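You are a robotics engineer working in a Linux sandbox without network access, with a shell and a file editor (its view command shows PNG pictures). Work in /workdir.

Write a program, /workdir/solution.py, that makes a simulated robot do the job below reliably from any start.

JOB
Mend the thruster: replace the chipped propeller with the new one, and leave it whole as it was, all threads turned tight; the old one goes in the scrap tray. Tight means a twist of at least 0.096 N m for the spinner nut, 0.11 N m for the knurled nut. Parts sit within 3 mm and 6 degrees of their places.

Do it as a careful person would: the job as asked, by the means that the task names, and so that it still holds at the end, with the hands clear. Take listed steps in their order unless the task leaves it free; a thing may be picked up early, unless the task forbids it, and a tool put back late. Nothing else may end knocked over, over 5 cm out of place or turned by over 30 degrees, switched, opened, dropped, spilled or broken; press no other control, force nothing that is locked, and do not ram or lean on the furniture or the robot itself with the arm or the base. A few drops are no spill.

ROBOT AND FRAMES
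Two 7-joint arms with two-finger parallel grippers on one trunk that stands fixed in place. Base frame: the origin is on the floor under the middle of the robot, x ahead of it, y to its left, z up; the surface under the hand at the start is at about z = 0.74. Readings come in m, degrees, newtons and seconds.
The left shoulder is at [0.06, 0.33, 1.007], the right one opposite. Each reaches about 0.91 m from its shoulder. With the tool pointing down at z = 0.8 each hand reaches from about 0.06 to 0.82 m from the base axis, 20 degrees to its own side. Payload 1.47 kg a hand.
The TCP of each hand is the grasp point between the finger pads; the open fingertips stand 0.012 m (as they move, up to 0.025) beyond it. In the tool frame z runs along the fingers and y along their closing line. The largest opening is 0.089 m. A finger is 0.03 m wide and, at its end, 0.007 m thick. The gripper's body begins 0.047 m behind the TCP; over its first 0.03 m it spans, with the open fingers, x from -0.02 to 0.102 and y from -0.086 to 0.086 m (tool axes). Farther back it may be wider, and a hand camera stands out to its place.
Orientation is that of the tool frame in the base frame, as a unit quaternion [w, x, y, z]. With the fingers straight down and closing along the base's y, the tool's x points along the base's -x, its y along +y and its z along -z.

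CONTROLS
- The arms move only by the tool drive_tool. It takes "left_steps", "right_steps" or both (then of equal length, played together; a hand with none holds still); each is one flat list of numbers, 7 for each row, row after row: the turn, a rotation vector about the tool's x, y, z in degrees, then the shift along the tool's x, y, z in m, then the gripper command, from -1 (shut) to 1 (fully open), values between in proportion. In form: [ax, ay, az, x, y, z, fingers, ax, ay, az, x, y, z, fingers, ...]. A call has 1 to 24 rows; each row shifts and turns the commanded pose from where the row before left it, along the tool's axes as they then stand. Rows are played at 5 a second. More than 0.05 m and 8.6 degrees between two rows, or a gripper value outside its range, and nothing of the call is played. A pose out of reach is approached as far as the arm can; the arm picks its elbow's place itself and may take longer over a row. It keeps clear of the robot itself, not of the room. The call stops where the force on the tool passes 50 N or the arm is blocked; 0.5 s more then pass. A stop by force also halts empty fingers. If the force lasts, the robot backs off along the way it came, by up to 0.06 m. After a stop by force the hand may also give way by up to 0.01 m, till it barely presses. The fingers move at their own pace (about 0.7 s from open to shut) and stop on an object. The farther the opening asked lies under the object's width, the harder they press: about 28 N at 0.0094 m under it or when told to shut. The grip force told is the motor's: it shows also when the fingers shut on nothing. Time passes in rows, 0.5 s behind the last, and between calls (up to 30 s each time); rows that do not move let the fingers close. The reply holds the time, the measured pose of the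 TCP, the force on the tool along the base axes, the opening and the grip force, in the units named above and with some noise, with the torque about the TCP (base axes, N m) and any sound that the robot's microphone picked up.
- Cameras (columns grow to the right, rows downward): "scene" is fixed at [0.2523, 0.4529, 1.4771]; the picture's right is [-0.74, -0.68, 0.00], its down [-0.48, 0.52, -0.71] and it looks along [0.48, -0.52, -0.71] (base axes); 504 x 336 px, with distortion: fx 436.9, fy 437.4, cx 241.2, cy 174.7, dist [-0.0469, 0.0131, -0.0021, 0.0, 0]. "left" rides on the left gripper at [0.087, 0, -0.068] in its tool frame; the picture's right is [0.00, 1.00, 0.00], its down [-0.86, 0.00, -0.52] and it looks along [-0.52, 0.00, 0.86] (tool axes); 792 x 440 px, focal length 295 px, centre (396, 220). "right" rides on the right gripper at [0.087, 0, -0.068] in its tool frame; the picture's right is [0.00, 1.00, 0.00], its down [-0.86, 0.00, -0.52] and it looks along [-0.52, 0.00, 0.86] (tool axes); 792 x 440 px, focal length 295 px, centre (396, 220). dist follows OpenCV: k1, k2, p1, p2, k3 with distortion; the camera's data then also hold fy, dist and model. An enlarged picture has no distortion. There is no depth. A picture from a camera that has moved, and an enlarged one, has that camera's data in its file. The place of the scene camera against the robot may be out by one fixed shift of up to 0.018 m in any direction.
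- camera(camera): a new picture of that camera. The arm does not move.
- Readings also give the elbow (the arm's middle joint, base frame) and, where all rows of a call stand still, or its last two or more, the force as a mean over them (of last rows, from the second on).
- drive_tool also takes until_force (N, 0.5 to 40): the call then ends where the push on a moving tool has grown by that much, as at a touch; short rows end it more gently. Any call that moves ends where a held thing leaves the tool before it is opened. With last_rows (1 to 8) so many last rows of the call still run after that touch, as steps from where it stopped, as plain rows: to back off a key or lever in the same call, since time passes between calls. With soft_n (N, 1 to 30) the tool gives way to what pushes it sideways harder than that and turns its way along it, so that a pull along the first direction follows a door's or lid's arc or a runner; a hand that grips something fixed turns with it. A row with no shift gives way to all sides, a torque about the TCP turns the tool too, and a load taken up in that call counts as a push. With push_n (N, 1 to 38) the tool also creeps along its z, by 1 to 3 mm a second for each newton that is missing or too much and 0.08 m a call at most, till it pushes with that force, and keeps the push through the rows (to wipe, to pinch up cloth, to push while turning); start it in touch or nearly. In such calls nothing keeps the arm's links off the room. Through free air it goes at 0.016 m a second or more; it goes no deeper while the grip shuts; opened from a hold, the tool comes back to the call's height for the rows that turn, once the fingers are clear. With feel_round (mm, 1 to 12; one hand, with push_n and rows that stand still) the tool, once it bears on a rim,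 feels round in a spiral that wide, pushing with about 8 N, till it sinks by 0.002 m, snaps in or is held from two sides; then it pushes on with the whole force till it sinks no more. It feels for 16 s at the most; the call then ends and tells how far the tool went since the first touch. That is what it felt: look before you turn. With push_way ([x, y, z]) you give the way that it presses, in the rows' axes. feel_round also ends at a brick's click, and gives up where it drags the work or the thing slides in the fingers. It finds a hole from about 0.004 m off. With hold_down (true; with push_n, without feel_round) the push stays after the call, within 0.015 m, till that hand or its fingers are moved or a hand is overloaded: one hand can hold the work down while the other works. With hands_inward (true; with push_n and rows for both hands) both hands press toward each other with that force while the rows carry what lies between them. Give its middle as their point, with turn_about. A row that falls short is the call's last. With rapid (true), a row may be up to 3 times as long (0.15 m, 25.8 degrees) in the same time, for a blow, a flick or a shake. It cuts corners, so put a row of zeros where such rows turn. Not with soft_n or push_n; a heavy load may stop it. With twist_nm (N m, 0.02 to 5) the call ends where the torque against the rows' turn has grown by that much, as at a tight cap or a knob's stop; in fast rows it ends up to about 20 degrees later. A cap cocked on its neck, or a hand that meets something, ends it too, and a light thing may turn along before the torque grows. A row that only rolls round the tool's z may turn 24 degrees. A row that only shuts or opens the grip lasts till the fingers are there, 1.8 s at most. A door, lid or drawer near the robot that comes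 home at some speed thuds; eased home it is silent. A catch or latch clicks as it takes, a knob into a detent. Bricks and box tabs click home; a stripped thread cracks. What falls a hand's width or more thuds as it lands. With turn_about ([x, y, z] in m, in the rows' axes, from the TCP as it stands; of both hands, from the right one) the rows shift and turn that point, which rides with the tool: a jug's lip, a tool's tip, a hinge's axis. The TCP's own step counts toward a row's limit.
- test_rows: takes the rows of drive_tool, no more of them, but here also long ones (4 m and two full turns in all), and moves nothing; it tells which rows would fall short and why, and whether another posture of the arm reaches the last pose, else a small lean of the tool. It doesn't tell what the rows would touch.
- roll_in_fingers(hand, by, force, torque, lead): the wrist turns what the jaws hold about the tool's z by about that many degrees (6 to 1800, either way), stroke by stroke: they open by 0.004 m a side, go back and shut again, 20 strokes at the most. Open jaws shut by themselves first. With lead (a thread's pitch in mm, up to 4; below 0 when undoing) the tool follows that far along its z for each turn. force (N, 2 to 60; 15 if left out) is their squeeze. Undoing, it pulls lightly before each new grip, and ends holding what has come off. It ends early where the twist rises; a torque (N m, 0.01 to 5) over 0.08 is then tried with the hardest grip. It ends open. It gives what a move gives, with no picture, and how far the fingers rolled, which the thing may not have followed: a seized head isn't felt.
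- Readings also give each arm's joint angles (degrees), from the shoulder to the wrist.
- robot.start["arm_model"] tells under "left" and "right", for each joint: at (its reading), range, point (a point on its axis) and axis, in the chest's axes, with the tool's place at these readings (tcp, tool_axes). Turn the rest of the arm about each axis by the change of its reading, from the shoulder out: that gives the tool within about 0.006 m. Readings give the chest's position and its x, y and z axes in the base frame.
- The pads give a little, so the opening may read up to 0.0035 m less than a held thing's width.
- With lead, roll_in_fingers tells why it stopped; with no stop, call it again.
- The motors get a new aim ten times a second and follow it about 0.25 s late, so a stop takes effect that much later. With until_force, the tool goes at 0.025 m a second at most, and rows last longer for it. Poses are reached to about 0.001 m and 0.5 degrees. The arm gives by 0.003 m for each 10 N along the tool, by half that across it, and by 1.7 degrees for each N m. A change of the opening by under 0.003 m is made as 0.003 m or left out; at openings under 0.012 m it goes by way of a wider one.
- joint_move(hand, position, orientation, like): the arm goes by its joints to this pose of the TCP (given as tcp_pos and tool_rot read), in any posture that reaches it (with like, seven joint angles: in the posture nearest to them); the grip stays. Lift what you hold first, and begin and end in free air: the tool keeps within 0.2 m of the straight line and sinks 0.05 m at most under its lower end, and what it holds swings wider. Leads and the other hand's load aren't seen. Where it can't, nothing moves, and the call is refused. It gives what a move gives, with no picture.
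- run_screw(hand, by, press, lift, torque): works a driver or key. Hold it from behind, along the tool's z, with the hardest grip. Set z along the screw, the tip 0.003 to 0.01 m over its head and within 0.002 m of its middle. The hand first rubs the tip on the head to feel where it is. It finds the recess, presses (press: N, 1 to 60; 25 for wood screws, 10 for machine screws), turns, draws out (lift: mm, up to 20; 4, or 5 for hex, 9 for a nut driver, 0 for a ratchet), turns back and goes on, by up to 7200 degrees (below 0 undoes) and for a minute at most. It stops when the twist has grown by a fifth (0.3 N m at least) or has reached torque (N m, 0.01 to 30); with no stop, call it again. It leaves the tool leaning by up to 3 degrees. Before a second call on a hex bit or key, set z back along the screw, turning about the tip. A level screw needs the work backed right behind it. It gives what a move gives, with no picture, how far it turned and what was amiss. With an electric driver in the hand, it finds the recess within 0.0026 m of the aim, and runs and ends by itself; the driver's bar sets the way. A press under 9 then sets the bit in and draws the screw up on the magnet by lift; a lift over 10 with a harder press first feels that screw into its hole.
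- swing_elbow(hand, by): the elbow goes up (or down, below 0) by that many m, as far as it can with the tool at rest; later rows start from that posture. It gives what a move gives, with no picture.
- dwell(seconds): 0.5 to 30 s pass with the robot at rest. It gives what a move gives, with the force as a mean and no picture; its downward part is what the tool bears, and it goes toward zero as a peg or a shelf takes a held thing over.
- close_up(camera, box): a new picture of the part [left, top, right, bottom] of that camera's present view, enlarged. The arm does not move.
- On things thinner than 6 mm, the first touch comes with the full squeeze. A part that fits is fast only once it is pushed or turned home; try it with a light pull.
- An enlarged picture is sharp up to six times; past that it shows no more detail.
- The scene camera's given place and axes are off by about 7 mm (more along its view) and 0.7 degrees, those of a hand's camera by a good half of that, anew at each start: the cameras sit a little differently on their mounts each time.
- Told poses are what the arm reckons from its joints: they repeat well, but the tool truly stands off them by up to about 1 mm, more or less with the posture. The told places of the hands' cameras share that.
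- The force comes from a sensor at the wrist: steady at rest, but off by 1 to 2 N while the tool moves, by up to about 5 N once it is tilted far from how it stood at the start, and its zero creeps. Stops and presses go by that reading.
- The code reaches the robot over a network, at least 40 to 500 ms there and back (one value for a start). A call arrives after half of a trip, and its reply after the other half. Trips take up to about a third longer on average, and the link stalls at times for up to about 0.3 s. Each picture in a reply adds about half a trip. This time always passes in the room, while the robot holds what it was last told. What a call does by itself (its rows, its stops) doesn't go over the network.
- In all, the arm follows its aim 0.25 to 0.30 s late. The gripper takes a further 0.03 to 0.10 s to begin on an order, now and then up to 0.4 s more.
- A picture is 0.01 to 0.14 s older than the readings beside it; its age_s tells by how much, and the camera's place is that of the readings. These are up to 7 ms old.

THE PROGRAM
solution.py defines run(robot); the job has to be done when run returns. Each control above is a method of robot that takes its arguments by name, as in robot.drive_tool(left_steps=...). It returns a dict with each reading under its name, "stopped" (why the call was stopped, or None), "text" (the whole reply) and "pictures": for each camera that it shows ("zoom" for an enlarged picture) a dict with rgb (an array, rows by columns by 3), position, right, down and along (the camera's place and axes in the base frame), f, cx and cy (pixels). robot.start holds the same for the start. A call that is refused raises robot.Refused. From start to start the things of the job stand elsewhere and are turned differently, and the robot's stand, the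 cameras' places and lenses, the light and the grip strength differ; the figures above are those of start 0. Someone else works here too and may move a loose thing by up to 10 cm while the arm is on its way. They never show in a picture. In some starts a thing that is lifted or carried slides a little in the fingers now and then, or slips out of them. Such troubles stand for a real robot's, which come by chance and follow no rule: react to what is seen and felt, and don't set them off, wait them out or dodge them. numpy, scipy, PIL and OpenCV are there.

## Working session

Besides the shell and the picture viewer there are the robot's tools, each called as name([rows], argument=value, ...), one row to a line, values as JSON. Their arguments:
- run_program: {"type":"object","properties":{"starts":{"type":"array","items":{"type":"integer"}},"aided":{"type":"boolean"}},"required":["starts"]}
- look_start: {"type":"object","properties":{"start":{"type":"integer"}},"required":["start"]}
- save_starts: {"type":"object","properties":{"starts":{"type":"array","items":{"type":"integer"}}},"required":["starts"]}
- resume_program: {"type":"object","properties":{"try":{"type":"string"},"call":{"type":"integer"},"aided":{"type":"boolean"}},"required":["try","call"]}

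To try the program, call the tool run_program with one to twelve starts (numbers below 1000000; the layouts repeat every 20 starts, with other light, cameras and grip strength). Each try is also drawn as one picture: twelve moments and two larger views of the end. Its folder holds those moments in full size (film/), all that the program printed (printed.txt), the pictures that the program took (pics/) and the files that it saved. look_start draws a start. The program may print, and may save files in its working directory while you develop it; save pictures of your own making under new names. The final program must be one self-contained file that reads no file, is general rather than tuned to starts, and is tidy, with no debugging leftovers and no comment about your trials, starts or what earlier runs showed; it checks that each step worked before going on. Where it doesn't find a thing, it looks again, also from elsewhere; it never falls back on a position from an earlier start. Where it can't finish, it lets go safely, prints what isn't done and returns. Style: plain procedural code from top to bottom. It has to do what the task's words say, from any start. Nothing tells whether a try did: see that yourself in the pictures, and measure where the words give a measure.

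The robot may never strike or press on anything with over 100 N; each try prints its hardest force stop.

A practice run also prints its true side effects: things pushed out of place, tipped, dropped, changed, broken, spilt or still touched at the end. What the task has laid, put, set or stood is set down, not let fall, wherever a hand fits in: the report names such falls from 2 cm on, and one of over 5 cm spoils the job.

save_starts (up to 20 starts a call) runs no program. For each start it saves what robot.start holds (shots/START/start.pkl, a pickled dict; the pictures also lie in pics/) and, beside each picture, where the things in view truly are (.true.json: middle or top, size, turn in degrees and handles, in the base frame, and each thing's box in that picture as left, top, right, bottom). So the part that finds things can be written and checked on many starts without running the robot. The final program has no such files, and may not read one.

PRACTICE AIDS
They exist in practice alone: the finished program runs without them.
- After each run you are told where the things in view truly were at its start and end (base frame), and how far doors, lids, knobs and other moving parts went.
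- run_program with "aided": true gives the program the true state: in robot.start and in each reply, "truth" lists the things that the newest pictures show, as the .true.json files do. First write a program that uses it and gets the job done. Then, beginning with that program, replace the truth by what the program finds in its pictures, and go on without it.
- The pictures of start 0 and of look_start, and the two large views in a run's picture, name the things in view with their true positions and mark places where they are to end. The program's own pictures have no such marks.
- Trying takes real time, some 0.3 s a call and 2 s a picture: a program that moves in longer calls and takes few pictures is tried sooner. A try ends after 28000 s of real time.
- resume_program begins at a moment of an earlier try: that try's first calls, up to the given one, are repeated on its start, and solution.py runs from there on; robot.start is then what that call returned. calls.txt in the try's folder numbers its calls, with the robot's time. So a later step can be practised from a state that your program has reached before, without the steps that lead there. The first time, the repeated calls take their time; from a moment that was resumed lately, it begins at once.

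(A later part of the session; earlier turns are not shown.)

```bash
cd /workdir; cat > dev/sum.sh <<'EOF'
#!/bin/sh
# sum.sh run_dir : key lines of the dev log
grep -E '^<' $1/log.txt | grep -E 'RAISED|calibrate|touch_table|examine|look_in_hand|tighten|screw_down|put_on|False|likely|stand_up|Traceback' | sed 's/ cpu .*//; s/np.float64//g; s/  */ /g' | cut -c1-${2:-170}
EOF
chmod +x dev/sum.sh; for s in 0 1 5 11; do echo == $s; dev/sum.sh runs/009_start$s; done; tail -32 runs/009_start0/log.txt | cut -c1-190
```

```text
== 0
<touch_table -> None 0.7399
<calibrate -> True mount [-1.7 -2.8 3.1 3.5 0.9 -2.1] shaft [535.4 29.4] yaw 0.03
<calibrate -> True mount [ 2.1 -1.3 -3.5 -6.8 3.5 2.5] shaft [534.9 29.8] yaw 0.01
< likely_places -> []
< likely_places -> []
< likely_places -> []
< likely_places -> []
< likely_places -> []
< likely_places -> [[664.9 127.8 760.9]]
< examine -> share 0.68 at [664.2 130.7 753.6] tilt 0.3 yaw 48.3 | err [ 0.2 -0.3 0.6] true tilt 0 yaw -85.0 col 0.67
< examine -> share 0.00 
< look_in_hand -> True share 0.88 mid [-2. 0.1 20.4] lean -0.0 at [417.4 29.3 762.8] tilt 0.3 yaw -3.1 | err [ 1.4 -0.7 -1.2] true tilt 0 yaw -172.0
< look_in_hand -> True share 0.89 mid [-1.7 0.1 20.5] lean -0.2 at [415.7 -38. 762.9] tilt 0.1 yaw 146.8 | err [ 0.7 1. -1.1] true tilt 0 yaw -39.0
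< look_in_hand -> True share 0.76 mid [ 0.2 -0. 20.8] lean -0.6 at [385.8 156.4 773.1] tilt 0.5 yaw 2.0 | err [-0.2 -0.6 0.1] true tilt 0 yaw -88.0
< look_in_hand -> True share 0.65 mid [-0.2 0. 11.8] lean -0.2 at [358.1 -2.6 769.2] tilt 0.4 yaw -16.2 | err [ 0.1 -0.6 0.2] true tilt 0 yaw 154.0
< look_in_hand -> True share 0.67 mid [ 0. 0.1 26.6] lean 0.7 at [542.4 -93.8 771.8] tilt 0.8 yaw 47.1 | err [ 0.4 -0.8 0.8] true tilt 0 yaw -87.0
< examine -> share 0.66 at [544.1 -93.3 757.3] tilt 0.3 yaw 46.3 | err [ 0.1 -0.3 0.3] true tilt 0 yaw -87.0 col 0.47
< examine -> share 0.00 
< examine -> share 0.67 at [664.3 130.9 753.4] tilt 0.2 yaw 48.2 | err [ 0.3 -0.1 0.4] true tilt 0 yaw -85.0 col 0.66
< examine -> share 0.16 at [664.3 130.9 753.4] tilt 0.2 yaw 48.2 | err [120.3 223.9 -3.6] true tilt 0 yaw -87.0 col 0.08
< look_in_hand -> True share 0.66 mid [-1. -0.1 27.6] lean -2.1 at [534.6 30. 870.8] tilt 2.5 yaw -45.2 | err [-0.4 0. -0.2] true tilt 0 yaw -178.0
< put_on -> True height 56.0
< examine -> share 0.62 at [534.4 29.5 809.8] tilt 0.7 yaw 45.3 | err [-0.6 -0.5 0.8] true tilt 0 yaw -178.0 col 0.64
< examine -> share 0.00 
< examine -> share 0.64 at [358.4 -3. 752.3] tilt 3.1 yaw 0.1 | err [0.4 0. 0.3] true tilt 0 yaw 154.0 col 1.00
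< examine -> share 0.41 at [360.1 -1.9 746. ] tilt 0.2 yaw 0.0 | err [-53.9 -32.9 -3. ] true tilt 0 yaw -172.0 col 0.91
< look_in_hand -> True share 0.69 mid [-0.8 -0.1 15. ] lean 0.3 at [534.9 29.7 872.3] tilt 2.6 yaw 46.1 | err [-0.1 -0.3 1.3] true tilt 2 yaw -160.0
< put_on -> True height 89.0
< tighten -> 0.27
< screw_down -> True turned [0, 0, 0, 2198, 0, 0]
< inspect RAISED Refused('row 1 steps farther than a row can; nothing moved')
< is_seated RAISED Refused('row 1 steps farther than a row can; nothing moved')
<fit RAISED Refused('row 1 steps farther than a row can; nothing moved')
== 1
<touch_table -> None 0.7404
<calibrate -> True mount [ 2.1 2.9 -0.3 -3.5 2.9 3. ] shaft [ 534.9 -119.6] yaw 0.11
<calibrate -> True mount [-1.2 1.8 3.9 -7.1 0. 4.9] shaft [ 535.1 -119.6] yaw 0.07
< likely_places -> []
< likely_places -> []
< likely_places -> [[479.1 -13.6 753.4],[473.1 -33.6 762.3]]
< examine -> share 0.67 at [478.5 -13.1 754. ] tilt 0.4 yaw 61.0 | err [-0.5 -0.1 1. ] true tilt 0 yaw 108.0 col 0.64
< examine -> share 0.22 at [478.5 -13.1 754. ] tilt 0.5 yaw 61.0 | err [-56.5 106.9 -55. ] true tilt 0 yaw -90.0 col 0.11
< look_in_hand -> True share 0.87 mid [-1.1 0.1 20.6] lean 0.2 at [ 415.4 -119.6 763.1] tilt 0.0 yaw -3.6 | err [ 1.4 -0.6 -0.9] true tilt 0 yaw 173.0
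< look_in_hand -> True share 0.86 mid [-1. 0.1 20.1] lean 0.4 at [ 415.4 -188.7 764.2] tilt 0.3 yaw -6.8 | err [ 1.4 -0.7 0.2] true tilt 1 yaw 180.0
< look_in_hand -> True share 0.82 mid [ 0.9 0.1 21.1] lean -0.1 at [ 360.6 -284. 774.2] tilt 0.4 yaw -6.2 | err [0.6 1. 0.2] true tilt 0 yaw -96.0
< look_in_hand -> True share 0.73 mid [ 0.3 0.1 12.3] lean 0.1 at [407.6 -53.2 770.3] tilt 0.1 yaw -0.7 | err [-0.4 0.8 1.3] true tilt 0 yaw -179.0
< look_in_hand -> True share 0.65 mid [ 0.7 0.1 25.2] lean 0.8 at [ 546.7 -273.7 773.7] tilt 0.6 yaw 46.5 | err [-0.3 -0.7 1.7] true tilt 0 yaw -91.0
< examine -> share 0.65 at [ 548.5 -271.3 757.9] tilt 0.2 yaw 42.3 | err [0.5 0.7 0.9] true tilt 0 yaw -91.0 col 0.51
< examine -> share 0.00 
< examine -> share 0.66 at [478.4 -13.1 753.7] tilt 0.5 yaw 61.2 | err [-0.6 -0.1 0.7] true tilt 0 yaw 108.0 col 0.66
< examine -> share 0.19 at [478.4 -13.1 753.7] tilt 0.5 yaw 61.2 | err [-69.6 258.9 -3.3] true tilt 0 yaw -91.0 col 0.08
< look_in_hand -> True share 0.62 mid [ 1.2 0.1 25.6] lean 0.7 at [ 535.5 -119.2 873.8] tilt 0.4 yaw 47.7 | err [0.5 0.8 1.8] true tilt 1 yaw 91.0
< put_on -> True height 57.0
< examine -> share 0.63 at [ 535. -119.8 809.9] tilt 0.7 yaw 40.7 | err [-0. 0.2 0.9] true tilt 0 yaw 88.0 col 0.56
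< examine -> share 0.25 at [ 535. -119.8 809.9] tilt 0.7 yaw 40.7 | err [-13. 152.2 52.9] true tilt 0 yaw -91.0 col 0.14
< examine -> share 0.69 at [410.7 -53.7 753.1] tilt 3.5 yaw -0.0 | err [0.7 0.3 1.1] true tilt 0 yaw -179.0 col 1.00
< examine -> share 0.45 at [410.9 -54.1 747.1] tilt 171.4 yaw -0.3 | err [-3.1 65.9 -1.9] true tilt 0 yaw 173.0 col 0.90
< look_in_hand -> True share 0.64 mid [ 0.2 0. 14.8] lean -0.1 at [ 535.1 -119.7 872.1] tilt 3.4 yaw -14.4 | err [0.1 0.3 1.1] true tilt 3 yaw 167.0
< put_on -> True height 88.8
< tighten -> 0.24
< screw_down -> True turned [0, 0, 0, 2186, 0, 0]
< inspect RAISED Refused('row 1 steps farther than a row can; nothing moved')
< is_seated RAISED Refused('row 1 steps farther than a row can; nothing moved')
<fit RAISED Refused('row 1 steps farther than a row can; nothing moved')
== 5
<touch_table -> None 0.7403
<calibrate -> True mount [ 0.4 -1. 1.4 3.5 3.1 1. ] shaft [534.9 30.1] yaw 0.07
<calibrate -> True mount [ 3.9 0.9 -2. 6.8 -3.2 -3.8] shaft [535.3 30.3] yaw 0.15
< likely_places -> []
< likely_places -> []
< likely_places -> []
< likely_places -> []
< likely_places -> [[375.3 116.3 753.3]]
< examine -> share 0.70 at [376.7 115.2 753.7] tilt 0.5 yaw 47.0 | err [0.7 0.2 0.7] true tilt 0 yaw -86.0 col 0.67
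< examine -> share 0.18 at [376.7 115.2 753.7] tilt 0.5 yaw 47.0 | err [-158.3 85.2 -55.3] true tilt 0 yaw -90.0 col 0.07
< look_in_hand -> True share 0.86 mid [-1.7 -0.1 20.3] lean 0.0 at [417. 29.7 762.8] tilt 0.3 yaw -3.0 | err [ 1. -0.3 -1.2] true tilt 0 yaw -174.0
< look_in_hand -> True share 0.80 mid [-2.5 0.1 22.5] lean 0.9 at [399.7 -37.2 766.3] tilt 0.5 yaw -19.2 | err [ 0.7 -1.2 0.3] true tilt 0 yaw 156.0
< look_in_hand -> True share 0.74 mid [ 1.4 -0. 20.2] lean -0.0 at [444.5 193.3 774.5] tilt 1.0 yaw -4.7 | err [0.5 0.3 0.5] true tilt 1 yaw -95.0
< look_in_hand -> True share 0.67 mid [ 0.7 0. 15.2] lean -0.1 at [349.4 29.5 765.9] tilt 0.1 yaw -28.8 | err [1.4 0.5 1.9] true tilt 0 yaw 142.0
< look_in_hand -> True share 0.70 mid [ 0.7 -0. 24.5] lean 1.0 at [ 501.6 -110.5 772.3] tilt 0.9 yaw 3.6 | err [0.6 0.5 1.3] true tilt 0 yaw -131.0
< examine -> share 0.64 at [ 501.4 -110.8 757.9] tilt 0.0 yaw 2.7 | err [-0.6 0.2 0.9] true tilt 0 yaw -131.0 col 0.46
< examine -> share 0.00 
< examine -> share 0.70 at [376.7 115.5 753.7] tilt 0.3 yaw 47.1 | err [0.7 0.5 0.7] true tilt 0 yaw -86.0 col 0.67
< examine -> share 0.20 at [376.7 115.5 753.7] tilt 0.3 yaw 47.1 | err [-125.3 226.5 -3.3] true tilt 0 yaw -131.0 col 0.07
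< look_in_hand -> True share 0.69 mid [-0.2 0.1 27. ] lean -1.4 at [535. 30.7 872.9] tilt 1.6 yaw -44.2 | err [ 0. -0.3 0.9] true tilt 0 yaw -178.0
< put_on -> True height 56.3
< examine -> share 0.63 at [535. 30.5 810.2] tilt 0.5 yaw 44.8 | err [-0. 0.5 1.2] true tilt 0 yaw -179.0 col 0.64
< examine -> share 0.00 
< examine -> share 0.63 at [348.8 29.6 752.5] tilt 3.6 yaw 0.1 | err [-0.2 -0.4 0.5] true tilt 0 yaw 142.0 col 1.00
< examine -> share 0.42 at [349.4 30.5 749.2] tilt 175.8 yaw 0.1 | err [-65.6 0.5 0.2] true tilt 0 yaw -174.0 col 0.91
< look_in_hand -> True share 0.63 mid [ 0.2 -0. 12.9] lean -0.9 at [535.1 30.3 874.3] tilt 4.1 yaw 59.2 | err [0.1 0.3 1.3] true tilt 1 yaw -160.0
< put_on -> True height 88.5
< tighten -> 0.2
< screw_down -> True turned [0, 0, 0, 2189, 0, 0]
< inspect RAISED Refused('row 1 steps farther than a row can; nothing moved')
< is_seated RAISED Refused('row 1 steps farther than a row can; nothing moved')
<fit RAISED Refused('row 1 steps farther than a row can; nothing moved')
== 11
<touch_table -> None 0.7404
<calibrate -> True mount [ 0.2 -0.4 2.2 6.9 -9.7 2.3] shaft [484.8 80.3] yaw -0.10
<calibrate -> True mount [-4.7 -3.9 -0.3 -1. -1.7 -5.2] shaft [484.2 81.6] yaw 0.12
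< likely_places -> [[542.2 151.6 753.4]]
< examine -> share 0.72 at [537.9 149.4 755.3] tilt 13.9 yaw 25.2 | err [-1.1 1.4 1.3] true tilt 14 yaw -107.0 col 0.66
< examine -> share 0.00 
< look_in_hand -> True share 0.86 mid [-1. 0.3 20.6] lean -0.2 at [365.7 82.8 762.7] tilt 0.3 yaw 115.3 | err [-0.3 1.8 -0.3] true tilt 0 yaw -76.0
< look_in_hand -> True share 0.86 mid [-1. 0.3 20.6] lean -0.1 at [364.1 13.6 763.3] tilt 0.2 yaw 144.1 | err [-0.9 2.6 -0.7] true tilt 0 yaw -39.0
< look_in_hand -> True share 0.77 mid [ 1.3 0.1 21.2] lean -0.4 at [337.1 213. 773.8] tilt 0.6 yaw 7.3 | err [-0.9 0. 0.8] true tilt 1 yaw -83.0
< lift -> False
< set_down RAISED Slipped()
< park RAISED Slipped()
< examine -> share 0.00 
< inspect -> False TRUE {'name': 'spinner nut', 'centre': [0.33, 0.051, 0.75], 'size': [0.02, 0.02, 0.024], 'yaw': -106.0, 'tilt': 88, 'foot_top_z': [0.736, 0.763]}
< likely_places -> [[335.2 56.6 752.4],[359.2 12.6 760.4],[225.2 -19.4 752.4],[215.2 44.6 760.4]]
< examine -> share 0.65 at [329. 53.3 750.8] tilt 88.6 yaw 158.9 | err [-1. 2.3 0.8] true tilt 88 yaw -106.0 col 1.00
< examine -> share 0.41 at [332.9 53. 748. ] tilt 172.6 yaw -0.2 | err [-32.1 -27. -1. ] true tilt 0 yaw -76.0 col 0.82
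< fetch RAISED Unfinished('the spinner nut has fallen over')
<take_off RAISED Unfinished('the spinner nut has fallen over')
      #498  850.2 drive l n1 [534.9  29.2 849.3] y12.4 l-0.3 r-0.0 F [-0.2, -0.5, 0.0] Mz 0.0 w 0.0319 0.1 q [154 -67 -95  99 -68  81 -97] 
      #499  853.5 drive l n13 [535.2  30.2 849.4] y-76.9 l-0.2 r-0.4 F [-0.5, -0.5, 0.4] Mz 0.01 w 0.0319 0.0 q [ 167  -38 -126  102  -35   59  158] 
      #500  854.6 drive l n1 [535.1  29.9 849.4] y-76.9 l-0.3 r-0.4 F [0.8, -0.5, 0.0] Mz 0.0 w 0.0187 27.9 q [ 167  -38 -126  102  -35   59  158] 
      #501  858.1 drive l n12 [535.5  30.  848.8] y12.6 l0.2 r0.0 F [-0.7, 0.1, 2.6] Mz 0.0 w 0.0187 27.8 q [154 -68 -95  99 -68  82 -97] 
      #502  859.2 drive l n1 [534.7  29.8 848.7] y13.1 l0.3 r0.0 F [-0.3, -0.4, 0.0] Mz 0.01 w 0.0319 0.0 q [154 -68 -95  99 -68  82 -96] 
      #503  862.5 drive l n13 [535.3  30.7 848.5] y-77.4 l-0.1 r-0.1 F [-0.5, -0.1, -0.3] Mz 0.0 w 0.0319 0.2 q [ 166  -38 -125  102  -36   59  158] 
      #504  863.6 drive l n1 [535.   30.1 848.3] y-77.7 l-0.1 r-0.1 F [0.0, -0.4, 0.2] Mz 0.02 w 0.0187 28.4 q [ 166  -38 -125  102  -36   59  158] 
      #505  865.4 drive l n12 [535.4  29.9 848.4] y-175.5 l0.1 r-0.1 F [-0.5, -0.7, 0.5] Mz -0.16 w 0.0191 28.1 q [ 158  -50 -110  101  -52   68   68] STOP 6 (left hand): the torque grew by 
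>    tighten(spinner nut, left) t=865
      #506  866.5 drive l n1 [535.4  29.9 848.4] y-175.0 l0.1 r-0.1 F [-0.1, -0.4, 0.0] Mz -0.01 w 0.0319 0.0 q [ 158  -50 -110  101  -51   68   69] 
      #507  868.0 drive l n4 [535.1  30.  848.3] y-122.3 l0.1 r-0.1 F [-0.1, -0.5, 0.0] Mz -0.01 w 0.0319 0.0 q [ 162  -44 -117  101  -44   63  118] 
      #508  869.1 drive l n1 [535.2  30.  848.4] y-122.5 l0.1 r0.1 F [0.7, -0.8, 0.1] Mz -0.02 w 0.0191 28.1 q [ 162  -44 -117  101  -44   63  118] 
      #509  870.0 drive l n1 [535.4  30.2 848.4] y-125.2 l0.1 r0.1 F [0.2, -0.5, 0.2] Mz 0.01 w 0.0191 28.0 q [ 162  -44 -117  101  -44   63  115] 
      #510  870.9 drive l n1 [535.1  29.8 848.4] y-128.3 l0.3 r-0.0 F [1.2, -0.3, 0.1] Mz 0.0 w 0.0191 28.2 q [ 161  -45 -116  101  -45   64  112] 
      #511  871.8 drive l n1 [535.1  29.8 848.4] y-131.2 l-0.3 r0.0 F [0.5, 0.1, 0.0] Mz 0.14 w 0.0187 27.6 q [ 161  -45 -116  101  -45   64  109] 
      #512  872.7 drive l n1 [535.   29.7 848.4] y-134.1 l-0.3 r0.0 F [0.1, -0.1, 0.0] Mz 0.17 w 0.0187 28.3 q [ 161  -46 -115  101  -46   64  107] 
      #513  873.5 drive l n1 [535.   29.7 848.4] y-137.3 l-0.2 r-0.1 F [-0.3, -0.3, 0.1] Mz 0.13 w 0.0187 28.3 q [ 161  -46 -115  101  -46   65  104] 
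      #514  874.4 drive l n1 [535.2  29.9 848.4] y-140.1 l-0.1 r-0.0 F [-0.3, -0.4, 0.1] Mz 0.27 w 0.0191 27.6 q [ 160  -46 -114  101  -47   65  101] 
      #515  875.3 drive l n1 [535.3  29.9 848.4] y-143.2 l-0.1 r-0.1 F [0.1, -0.4, 0.2] Mz 0.29 w 0.0191 28.0 q [ 160  -47 -114  101  -47   65   98] 
<    tighten -> 0.27 cpu 0.0
      #516  876.4 drive l n1 [535.2  29.9 848.4] y-143.6 l-0.1 r-0.0 F [-0.1, -0.5, 0.1] Mz 0.01 w 0.0319 0.0 q [ 160  -47 -114  101  -47   65   98] 
      #517  877.7 drive l n3 [534.2  29.8 889.8] y-143.6 l-0.1 r-0.0 F [-0.4, -0.5, 0.0] Mz 0.01 w 0.0319 0.1 q [ 159  -44 -110   99  -44   70   96] 
<  screw_down -> True turned [0, 0, 0, 2198, 0, 0] cpu 0.2
>  is_seated(spinner nut) t=878
>    inspect(spinner nut, left, [534.9  29.8], [82. 85. 88.]) t=878
<    inspect RAISED Refused('row 1 steps farther than a row can; nothing moved')
<  is_seated RAISED Refused('row 1 steps farther than a row can; nothing moved')
<fit RAISED Refused('row 1 steps farther than a row can; nothing moved')
>let_go() t=878
      #519  879.2 drive l n3 [534.1  30.  989.3] y-143.5 l-0.1 r0.2 F [0.1, -0.3, 0.0] Mz 0.0 w 0.0889 0.0 q [ 158  -38 -105   90  -38   81   92] 
      #520  884.5 drive l n23 [ 330.5  400.6 1069.4] y59.2 l0.2 r-0.3 F [-0.1, -0.2, 0.2] Mz 0.0 w 0.0889 0.0 q [ 94 -89 -35 126 -50 130 -65] 
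<let_go -> None cpu 0.0
```

```bash
cd /workdir && cat build.sh && wc -l src/*.py && cat src/a_head.py src/b_motion.py
```

```text
#!/bin/sh
# build.sh [dev tail]: src/*.py -> solution.py
cd /workdir; cat src/*.py > solution.py
[ -n "$1" ] && cat dev/tail_common.py "$@" >> solution.py
python3 -m py_compile solution.py
   46 src/a_head.py
  186 src/b_motion.py
  115 src/c_camera.py
   95 src/d_thruster.py
  186 src/e_parts.py
  159 src/f_table.py
  118 src/g_finding.py
  139 src/h_handling.py
   65 src/i_threads.py
  129 src/j_job.py
 1238 total
"""Replace the thruster's chipped propeller and build the thruster up again.

Lengths are in metres, angles in degrees, places in the base frame, heights over the
table. A part's pose is its middle and its axes, with z along its bore.
"""
from types import SimpleNamespace

import cv2
import numpy as np
from scipy import ndimage
from scipy.optimize import least_squares
from scipy.spatial.transform import Rotation

# The robot.
SIDE = {"left": 1, "right": -1}
SHOULDER = {"left": np.array([0.06, 0.33]), "right": np.array([0.06, -0.33])}
REACH = (0.24, 0.71)            # from the shoulder, with the tool upright
WRIST_RANGE = 135               # how far the last joint is used, either way
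LEAN_RANGE = (-30, 62)          # how far the hand can lean just over the table
FULL_OPENING = 0.089
CAMERA_PLACE = np.array([0.0865, 0.0, -0.068])
CAMERA_AXES = np.array([[0, 1, 0], [-0.8555, 0, -0.5178], [-0.5178, 0, 0.8555]]).T
FOCAL, PICTURE = 295.4, np.array([792, 440])
TABLE_GUESS = 0.74

# The thruster and the tray.
STUD_SPACING = 0.046            # from the shaft
NUT_TOP = 0.106
SHAFT_TOP, STUD_TOP = 0.093, 0.101
THREAD_TURNS = 6
PLATE, PLATE_TOP = (0.08, 0.11), 0.008
TRAY, TRAY_FLOOR, TRAY_RIM = (0.10, 0.11), 0.004, 0.03

CLEAR = 0.15                    # a hand at this height passes over everything on the table
TIGHT = 0.2                     # N m; well over what the job asks
MAP_HALF, MAP_STEP = 0.45, 0.003

S = SimpleNamespace()           # what is known so far; run() fills it


class Slipped(Exception):
    """The held part has left the fingers."""


class Unfinished(Exception):
    """The job cannot go on."""


# ---------------------------------------------------------------- moving

def turn(axis, degrees):
    return Rotation.from_euler(axis, degrees, degrees=True).as_matrix()


def tool_axes(yaw, lean=0.0):
    """Fingers down, turned by yaw; a lean over 0 lifts the camera's side."""
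    return turn("z", yaw) @ turn("y", lean) @ np.diag([-1.0, 1.0, -1.0])


def yaw_of(axes):
    return np.degrees(np.arctan2(-axes[0, 1], axes[1, 1]))


def tilt_of(axes):
    return np.degrees(np.arccos(np.clip(axes[2, 2], -1, 1)))


def nearest_turn(angle, near, period=360):
    return near + (angle - near + period / 2) % period - period / 2


def apart(a, b):
    """The level distance between places."""
    return np.linalg.norm(np.asarray(a)[..., :2] - np.asarray(b)[..., :2], axis=-1)


def at(xy, height):
    """The point that lies that high over the table."""
    return np.array([xy[0], xy[1], S.table + height])


def tip_length(opening):
    """How far the fingertips stand beyond the TCP."""
    return np.interp(opening, [0.02, 0.03, 0.045, 0.06, 0.075, 0.089],
                     [0.0247, 0.0245, 0.0229, 0.0205, 0.0167, 0.0117])


def middle_yaw(hand, xy):
    """The yaw at which the last joint is in the middle of its range."""
    way = np.asarray(xy)[:2] - SHOULDER[hand]
    return np.degrees(np.arctan2(way[1], way[0])) + 180 * SIDE[hand]


def easy_yaw(hand, xy, wish=0.0):
    middle = middle_yaw(hand, xy)
    return np.clip(wish, middle - WRIST_RANGE, middle + WRIST_RANGE)


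def reaches(hand, xy):
    return REACH[0] <= apart(xy, SHOULDER[hand]) <= REACH[1]


def within_reach(hand, xy):
    distance = apart(xy, SHOULDER[hand])
    return SHOULDER[hand] + (xy[:2] - SHOULDER[hand]) * np.clip(distance, 0.28, 0.66) / distance


def hand_for(place, goal):
    """The hand that best serves both places; if neither can, the one nearer to the first."""
    hand = min(SIDE, key=lambda name: max(apart(place, SHOULDER[name]), apart(goal, SHOULDER[name])))
    if reaches(hand, place) and reaches(hand, goal):
        return hand
    return min(SIDE, key=lambda name: abs(apart(place, SHOULDER[name]) - 0.45))


def command(name, **args):
    S.reading = getattr(S.robot, name)(**args)
    if S.held and opening_of(S.held.hand) < 0.6 * S.held.part.width:
        held, S.held = S.held, None
        held.part.pose, held.part.seen = pose_in_hand(held), False
        adopt_reading(held.hand)
        raise Slipped
    return S.reading


def tool_pose(hand):
    w, x, y, z = S.reading[hand + "_tool_rot"]
    return np.array(S.reading[hand + "_tcp_pos"]), Rotation.from_quat([x, y, z, w]).as_matrix()


def pose_in_hand(held):
    place, axes = tool_pose(held.hand)
    return place + axes @ held.middle, axes @ held.axes


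def opening_of(hand):
    return S.reading[hand + "_gripper_width"]


def adopt_reading(hand):
    """Take the measured pose as the one that the next rows start from."""
    place, axes = tool_pose(hand)
    rough = middle_yaw(hand, place) + SIDE[hand] * S.reading[hand + "_joint angles"][6]
    S.aim[hand] = SimpleNamespace(place=place, axes=axes, yaw=nearest_turn(yaw_of(axes), rough),
                                  lean=np.degrees(np.arctan2(axes[2, 0], -axes[2, 2])))


def note_drift(hand):
    """Have the next move make up for where the arm has come to rest."""
    place, axes = tool_pose(hand)
    aim = S.aim[hand]
    if np.linalg.norm(place - aim.place) > 0.0004:
        aim.place = place
    if Rotation.from_matrix(aim.axes.T @ axes).magnitude() > np.radians(0.35):
        aim.axes = axes


def settle(hand):
    command("dwell", seconds=0.5)
    note_drift(hand)


def finger_command(opening):
    return float(np.clip(2 * opening / FULL_OPENING - 1, -1, 1))


def set_fingers(hand, opening):
    S.fingers[hand] = finger_command(opening)
    command("drive_tool", **{hand + "_steps": [0, 0, 0, 0, 0, 0, S.fingers[hand]]})


def move(hand, place=None, yaw=None, lean=0.0, point=(0, 0, 0), speed=0.2, spin=115, **guard):
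    """Take a point that rides with the tool along a straight line.
    Returns why the move was stopped, or None."""
    aim = S.aim[hand]
    start = aim.place + aim.axes @ point
    place = start if place is None else np.asarray(place, float)
    yaw = aim.yaw if yaw is None else yaw
    only_roll = apart(place, start) < 0.003 and lean == 0 and abs(aim.lean) < 2 and not np.any(point)
    count = int(np.ceil(max(1, np.linalg.norm(place - start) / (speed / 5),
                            np.hypot(yaw - aim.yaw, lean - aim.lean) / min(spin / 5, 23 if only_roll else 7))))
    first_lean = aim.lean
    if only_roll and abs(yaw - aim.yaw) > 7:
        start, first_lean = np.array([*place[:2], start[2]]), lean
    rows, last, last_axes = [], aim.place, aim.axes
    for share in np.linspace(0, 1, count + 1):
        axes = tool_axes(aim.yaw + share * (yaw - aim.yaw), first_lean + share * (lean - first_lean))
        here = start + share * (place - start) - axes @ point
        row = [*Rotation.from_matrix(last_axes.T @ axes).as_rotvec(degrees=True), *last_axes.T @ (here - last)]
        if share or np.abs(row).max() > 1e-7:
            rows.append([round(float(value), 7) for value in row] + [S.fingers[hand]])
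        last, last_axes = here, axes
    for first in range(0, len(rows), 24):
        reply = command("drive_tool", **{hand + "_steps": sum(rows[first:first + 24], [])}, **guard)
        why = reply["stopped"] or ("out of reach" if "out of reach" in reply["text"] else None)
        if why:
            adopt_reading(hand)
            if "left the tool" in why:
                settle(hand)
            return why
    S.aim[hand] = SimpleNamespace(place=last, axes=last_axes, yaw=yaw, lean=lean)
    return None


def rise(hand, height, **how):
    """Go straight up until the TCP is at least that high."""
    aim = S.aim[hand]
    if aim.place[2] < S.table + height - 0.002:
        return move(hand, at(aim.place, height), lean=aim.lean, **how)
    return None


def stand_aside(hand):
    spot = at([0.33, 0.40 * SIDE[hand]], 0.33)
    if np.linalg.norm(S.aim[hand].place - spot) > 0.02:
        rise(hand, 0.25)
        move(hand, spot, easy_yaw(hand, spot))


def go_over(hand, xy, height, yaw=None, opening=None):
    """Bring the empty hand over a place, by a way that clears everything."""
    stand_aside("left" if hand == "right" else "right")
    yaw = easy_yaw(hand, xy, S.aim[hand].yaw) if yaw is None else yaw
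    rise(hand, CLEAR)
    if opening is not None:
        S.fingers[hand] = finger_command(opening)
    if abs(yaw - S.aim[hand].yaw) > 60:
        move(hand, yaw=easy_yaw(hand, S.aim[hand].place, yaw))
    move(hand, at(xy, height), yaw)
    if abs(S.reading[hand + "_joint angles"][4]) > 25:
        command("swing_elbow", hand=hand, by=0.2)
        adopt_reading(hand)
```

```bash
cd /workdir && cat src/h_handling.py src/i_threads.py src/j_job.py
```

```text
# ---------------------------------------------------------------- picking up and setting down

def opening_for(part):
    return part.width + (0.016 if part.width > 0.04 else 0.012)


def grip_choices(part, hand):
    """The ways (place, yaw, lean) to take a part across its axis."""
    shape, (middle, axes) = part.shape, part.pose
    tilt, centre_yaw = tilt_of(axes), middle_yaw(hand, middle)
    toward = np.degrees(np.arctan2(axes[1, 2], axes[0, 2]))
    if tilt < 20 or tilt > 160:
        yaws = np.arange(-135, 136, 15) + centre_yaw
        if shape.period == 180:
            yaws = [nearest_turn(yaw_of(axes) + quarter, centre_yaw) for quarter in (-90, 90)]
        axis = axes[:, 2] * np.sign(axes[2, 2]) if 5 < tilt < 175 else np.array([0, 0, 1.0])
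        place = middle + axis * (part.grip - shape.height / 2)
        return [(place, yaw, np.degrees(np.arctan2(axis @ turn("z", yaw)[:, 0], axis[2]))) for yaw in yaws]
    place = middle + [0, 0, tip_length(part.width) + 0.002 - depth_of(shape, axes)]
    return [(place, nearest_turn(toward + half, centre_yaw), 0) for half in (0, 180)]


def note_held(part, hand):
    place, axes = tool_pose(hand)
    S.held = SimpleNamespace(part=part, hand=hand, axes=axes.T @ part.pose[1],
                             middle=(part.pose[0] - place) @ axes * [1, 0, 1])


def grasp(part, hand, place, yaw, lean):
    """Close the fingers on a part that has been seen; tells whether they hold it."""
    above = place - tool_axes(yaw, lean)[:, 2] * 0.04
    go_over(hand, above, max(CLEAR, above[2] - S.table), yaw, opening_for(part))
    blocked = move(hand, above, yaw, lean, speed=0.025, until_force=4)
    if not blocked:
        settle(hand)
        move(hand, place, yaw, lean, speed=0.02, until_force=4)
    if not blocked and np.linalg.norm(tool_pose(hand)[0] - place) < 0.004:
        set_fingers(hand, 0)
        if abs(opening_of(hand) - part.width) < 0.004:
            note_held(part, hand)
            return True
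        set_fingers(hand, opening_for(part))
    rise(hand, CLEAR, speed=0.1)
    return False


def release():
    held, S.held = S.held, None
    held.part.pose, held.part.seen = pose_in_hand(held), True
    set_fingers(held.hand, opening_for(held.part))
    note_drift(held.hand)


def lift():
    """Raise the held part clear of everything; a part that is still fast is let go."""
    hand = S.held.hand
    if rise(hand, S.aim[hand].place[2] - S.table + 0.02, speed=0.025, until_force=7):
        release()
        return False
    rise(hand, CLEAR - 0.03 + S.held.part.grip, speed=0.08)
    return True


def upright_lean(held):
    """The tool's lean at which the held part stands upright."""
    return np.degrees(np.arctan2(held.axes[0, 2], -held.axes[2, 2]))


def move_held(xy, height, yaw, lean, **how):
    """Bring the held part over a place, with its lowest point at that height."""
    held = S.held
    depth = depth_of(held.part.shape, tool_axes(yaw, lean) @ held.axes)
    return move(held.hand, at(xy, height + depth), yaw, lean, held.middle, **how)


def height_of_held():
    middle, axes = pose_in_hand(S.held)
    return middle[2] - S.table - depth_of(S.held.part.shape, axes)


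def set_down(xy, floor=0.0, tilt=0, yaws=None):
    """Stand the held part on a level place; tells whether it got down to there."""
    held, hand = S.held, S.held.hand
    lean = upright_lean(held) + tilt
    yaws = np.arange(-135, 136, 15) + middle_yaw(hand, xy) if yaws is None else yaws
    middle = at(xy, floor + held.part.shape.height / 2)
    choices = [(middle - tool_axes(yaw, lean) @ held.middle, yaw, lean) for yaw in yaws]
    _, yaw, _ = roomiest(hand, held.part, opening_for(held.part), choices)[0]
    move_held(xy, CLEAR - 0.03, yaw, lean, speed=0.12)
    if not move_held(xy, floor + 0.015, yaw, lean, speed=0.025, until_force=4):
        look_in_hand()
        lean = float(np.clip(upright_lean(held) + tilt, *LEAN_RANGE))
        move_held(xy, floor - 0.006, yaw, lean, speed=0.012, until_force=3)
    down = height_of_held() < floor + 0.007
    if down:
        release()
        move(hand, S.aim[hand].place - S.aim[hand].axes[:, 2] * 0.03, lean=lean, speed=0.06)
    rise(hand, CLEAR - 0.03 + held.part.grip, speed=0.1)
    return down


def park(goal):
    """Stand the held part on a free place from which it can be taken to its goal."""
    held = S.held
    for _ in range(4):
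        spot = free_spot({held.hand, hand_for(goal, goal)}, held.part.shape.reach, held.part)
        if set_down(spot):
            return
        S.free &= apart(map_grid(), spot) > 0.03
    raise Unfinished(f"the {held.part.name} could not be set down")


def put_on():
    """Slide the held part over its stud or the shaft; tells whether it went on."""
    held, hand, part = S.held, S.held.hand, S.held.part
    seat, seat_axes = seat_of(part, hand)
    top = SHAFT_TOP if part.stud is None else STUD_TOP
    yaw = middle_yaw(hand, seat) + (WRIST_RANGE - 45 if part.pitch else 0)
    for nudge in ((0, 0), (0, 0), (1, 0), (-1, 0), (0, 1), (0, -1), (1.5, 1.5), (-1.5, -1.5), (1.5, -1.5), (-1.5, 1.5)):
        for height in (None, top + 0.004):
            lean = upright_lean(held)
            if part.shape.period:
                own_yaw = yaw_of(tool_axes(0, lean) @ held.axes)
                yaw = nearest_turn(yaw_of(seat_axes) - own_yaw, yaw, part.shape.period)
            xy = seat[:2] + turn("z", yaw)[:2, :2] @ nudge * 0.0011
            move_held(xy, height or max(height_of_held(), top + 0.006), yaw, lean, speed=0.12)
            if height is None:
                look_in_hand()
                if abs(upright_lean(held)) > 12 or abs(held.middle[0]) > 0.01:
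                    return False
        settle(hand)
        move_held(xy, top + 0.003, yaw, lean)
        move_held(xy, part.seat - 0.003, yaw, lean, speed=0.012, until_force=6)
        if height_of_held() < part.seat + (0.009 if part.pitch else 0.002):
            return True
        move(hand, S.aim[hand].place + [0, 0, top + 0.006 - height_of_held()], lean=lean, speed=0.03)
    return False


# ---------------------------------------------------------------- threads

def height_on_thread(nut):
    return nut.seat + nut.pitch * np.clip(THREAD_TURNS - nut.turned / 360, 0, THREAD_TURNS)


def regrip(nut, hand, yaw):
    """Open, roll round the nut and close on it again; tells whether it is there."""
    set_fingers(hand, opening_for(nut))
    note_drift(hand)
    move(hand, at(seat_of(nut, hand)[0], height_on_thread(nut) + nut.grip), yaw)
    set_fingers(hand, 0)
    return abs(opening_of(hand) - nut.width) < 0.004


def unscrew(nut, hand):
    """Turn a nut off its thread and keep hold of it."""
    seat, axes = seat_of(nut, hand)
    middle, stroke = middle_yaw(hand, seat), 2 * WRIST_RANGE
    go_over(hand, seat, CLEAR, middle - WRIST_RANGE, opening_for(nut))
    settle(hand)
    move(hand, at(seat, height_on_thread(nut) + nut.grip), speed=0.025, until_force=4)
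    while nut.turned:
        held = regrip(nut, hand, middle - WRIST_RANGE)
        nut.turned = max(nut.turned - stroke, 0) if held else 0
        if not held:
            set_fingers(hand, opening_for(nut))
            return
        move(hand, at(seat, height_on_thread(nut) + nut.grip), middle + WRIST_RANGE)
    nut.pose = at(seat, height_on_thread(nut) + nut.shape.height / 2), axes
    note_held(nut, hand)


def tighten(nut, hand):
    """Turn a seated nut on, a little at a time; returns the greatest twist felt."""
    regrip(nut, hand, middle_yaw(hand, S.aim[hand].place) + 90)
    twists = []
    for _ in range(28):
        move(hand, yaw=S.aim[hand].yaw - 3)
        twists = sorted([*twists, S.reading[hand + "_moment"][2]])
        if len(twists) > 1 and twists[-2] >= TIGHT:
            break
    return twists[-2]


def screw_down():
    """Screw the held nut, which rests on its thread, down; tells whether it got tight."""
    hand, nut = S.held.hand, S.held.part
    seat = seat_of(nut, hand)[0]
    middle, first_yaw = middle_yaw(hand, seat), S.aim[hand].yaw
    move_held(seat, height_of_held() - nut.pitch / 2, middle - 90, S.aim[hand].lean, twist_nm=0.1)
    release()
    nut.turned, tight = first_yaw - S.aim[hand].yaw, False
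    while nut.turned < (THREAD_TURNS + 3) * 360 and not tight and regrip(nut, hand, middle + WRIST_RANGE):
        nut.turned += 2 * WRIST_RANGE
        seated = move(hand, at(seat, height_on_thread(nut) + nut.grip), middle - WRIST_RANGE, twist_nm=0.08)
        nut.turned -= S.aim[hand].yaw - (middle - WRIST_RANGE)
        if seated or nut.turned > (THREAD_TURNS + 1) * 360:
            tight = tighten(nut, hand) > 0.75 * TIGHT
            nut.turned += 30 if tight else 90
    set_fingers(hand, opening_for(nut))
    rise(hand, CLEAR, speed=0.1)
    return tight


# ---------------------------------------------------------------- the job

def fetch(part, goal):
    """Get a part upright into a hand that reaches the goal, and lift it."""
    for miss in range(8):
        if part.turned:
            unscrew(part, hand_for(part.pose[0], goal))
        else:
            if not part.seen:
                find(part, goal)
            hand = hand_for(part.pose[0], goal)
            if tilt_of(part.pose[1]) > 20:
                raise Unfinished(f"the {part.name} has fallen over")
            choices = roomiest(hand, part, opening_for(part), grip_choices(part, hand))
            grasp(part, hand, *choices[miss // 2 * 3 % len(choices)])
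        if S.held and not lift() and part.pitch:
            part.turned = 540
        if S.held and reaches(S.held.hand, goal):
            return
        if S.held:
            park(goal)
        part.seen = False
    raise Unfinished(f"the {part.name} could not be picked up")


def take_off(part):
    """Take a part off the thruster and stand it on the table."""
    goal = part.pose[0]
    for _ in range(8):
        try:
            fetch(part, goal)
            park(goal)
            return
        except Slipped:
            pass
    raise Unfinished(f"the {part.name} keeps slipping out")


def scrap(part):
    """Stand a part in the scrap tray."""
    for _ in range(8):
        try:
            find_tray(hand_for(S.centre, S.tray[0] if S.tray else S.centre))
            fetch(part, S.tray[0])
            if not set_down(S.tray[0], TRAY_FLOOR):
                park(S.tray[0])
                part.seen = False
                continue
            find_tray(hand_for(S.centre, S.tray[0]))
            find(part, S.tray[0])
            if inside_box(part.pose[0], *S.tray, TRAY, -0.012):
                return
        except Slipped:
            pass
    raise Unfinished(f"the {part.name} is not in the tray")


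def is_seated(part):
    hand = hand_for(seat_of(part, "right")[0], S.centre)
    seat = seat_of(part, hand)[0]
    return (inspect(part, hand, seat[:2], part.seat + np.array([0, 0.003, 0.006]))
            and np.linalg.norm(part.pose[0] - seat) < 0.0025 and tilt_of(part.pose[1]) < 6)


def fit(part):
    """Put a part in its place on the thruster; a nut is turned tight."""
    goal = seat_of(part, "right")[0]
    for _ in range(8):
        try:
            part.seen = False
            fetch(part, goal)
            hand = S.held.hand
            if not put_on():
                rise(hand, CLEAR - 0.03 + part.grip, speed=0.05)
                park(goal)
            elif part.pitch:
                tight = screw_down()
                if tight and (is_seated(part) or part.turned > 4.5 * 360):
                    return
            else:
                release()
                rise(hand, CLEAR, speed=0.06)
                if is_seated(part):
                    return
        except Slipped:
            pass
    raise Unfinished(f"the {part.name} is not in its place")


def let_go():
    """Set down whatever is held and take both hands away."""
    try:
        if S.held:
            park(S.centre)
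    except (Slipped, Unfinished):
        S.held = None
    for hand in SIDE:
        if S.fingers[hand] < -0.99:
            set_fingers(hand, opening_of(hand) + 0.012)
        stand_aside(hand)


def run(robot):
    S.robot, S.reading, S.table, S.held, S.tray = robot, robot.start, TABLE_GUESS, None, None
    S.aim, S.shaft, S.studs, S.yaw = {}, {}, {}, {}
    S.fingers = {hand: finger_command(opening_of(hand)) for hand in SIDE}
    S.mount = {hand: np.zeros(6) for hand in SIDE}
    for hand in SIDE:
        adopt_reading(hand)
    S.parts = list_parts()
    nut_a, nut_b, nozzle, spinner, old, new = S.parts
    steps = [(take_off, nut_a), (take_off, nut_b), (take_off, nozzle), (take_off, spinner), (scrap, old),
             (fit, new), (fit, spinner), (fit, nozzle), (fit, nut_a), (fit, nut_b)]
    try:
        find_thruster()
        for part in (nut_a, nut_b, nozzle, spinner, old):
            part.pose, part.seen = seat_of(part, hand_for(S.centre, S.centre)), True
        find(new, S.centre)
        while steps:
            step, part = steps[0]
            step(part)
            steps.pop(0)
        print("The thruster is mended.")
    except (Unfinished, robot.Refused) as reason:
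        print(f"Stopped: {reason}. Not done:",
              ", ".join(f"{step.__name__.replace('_', ' ')} the {part.name}" for step, part in steps))
    let_go()
```

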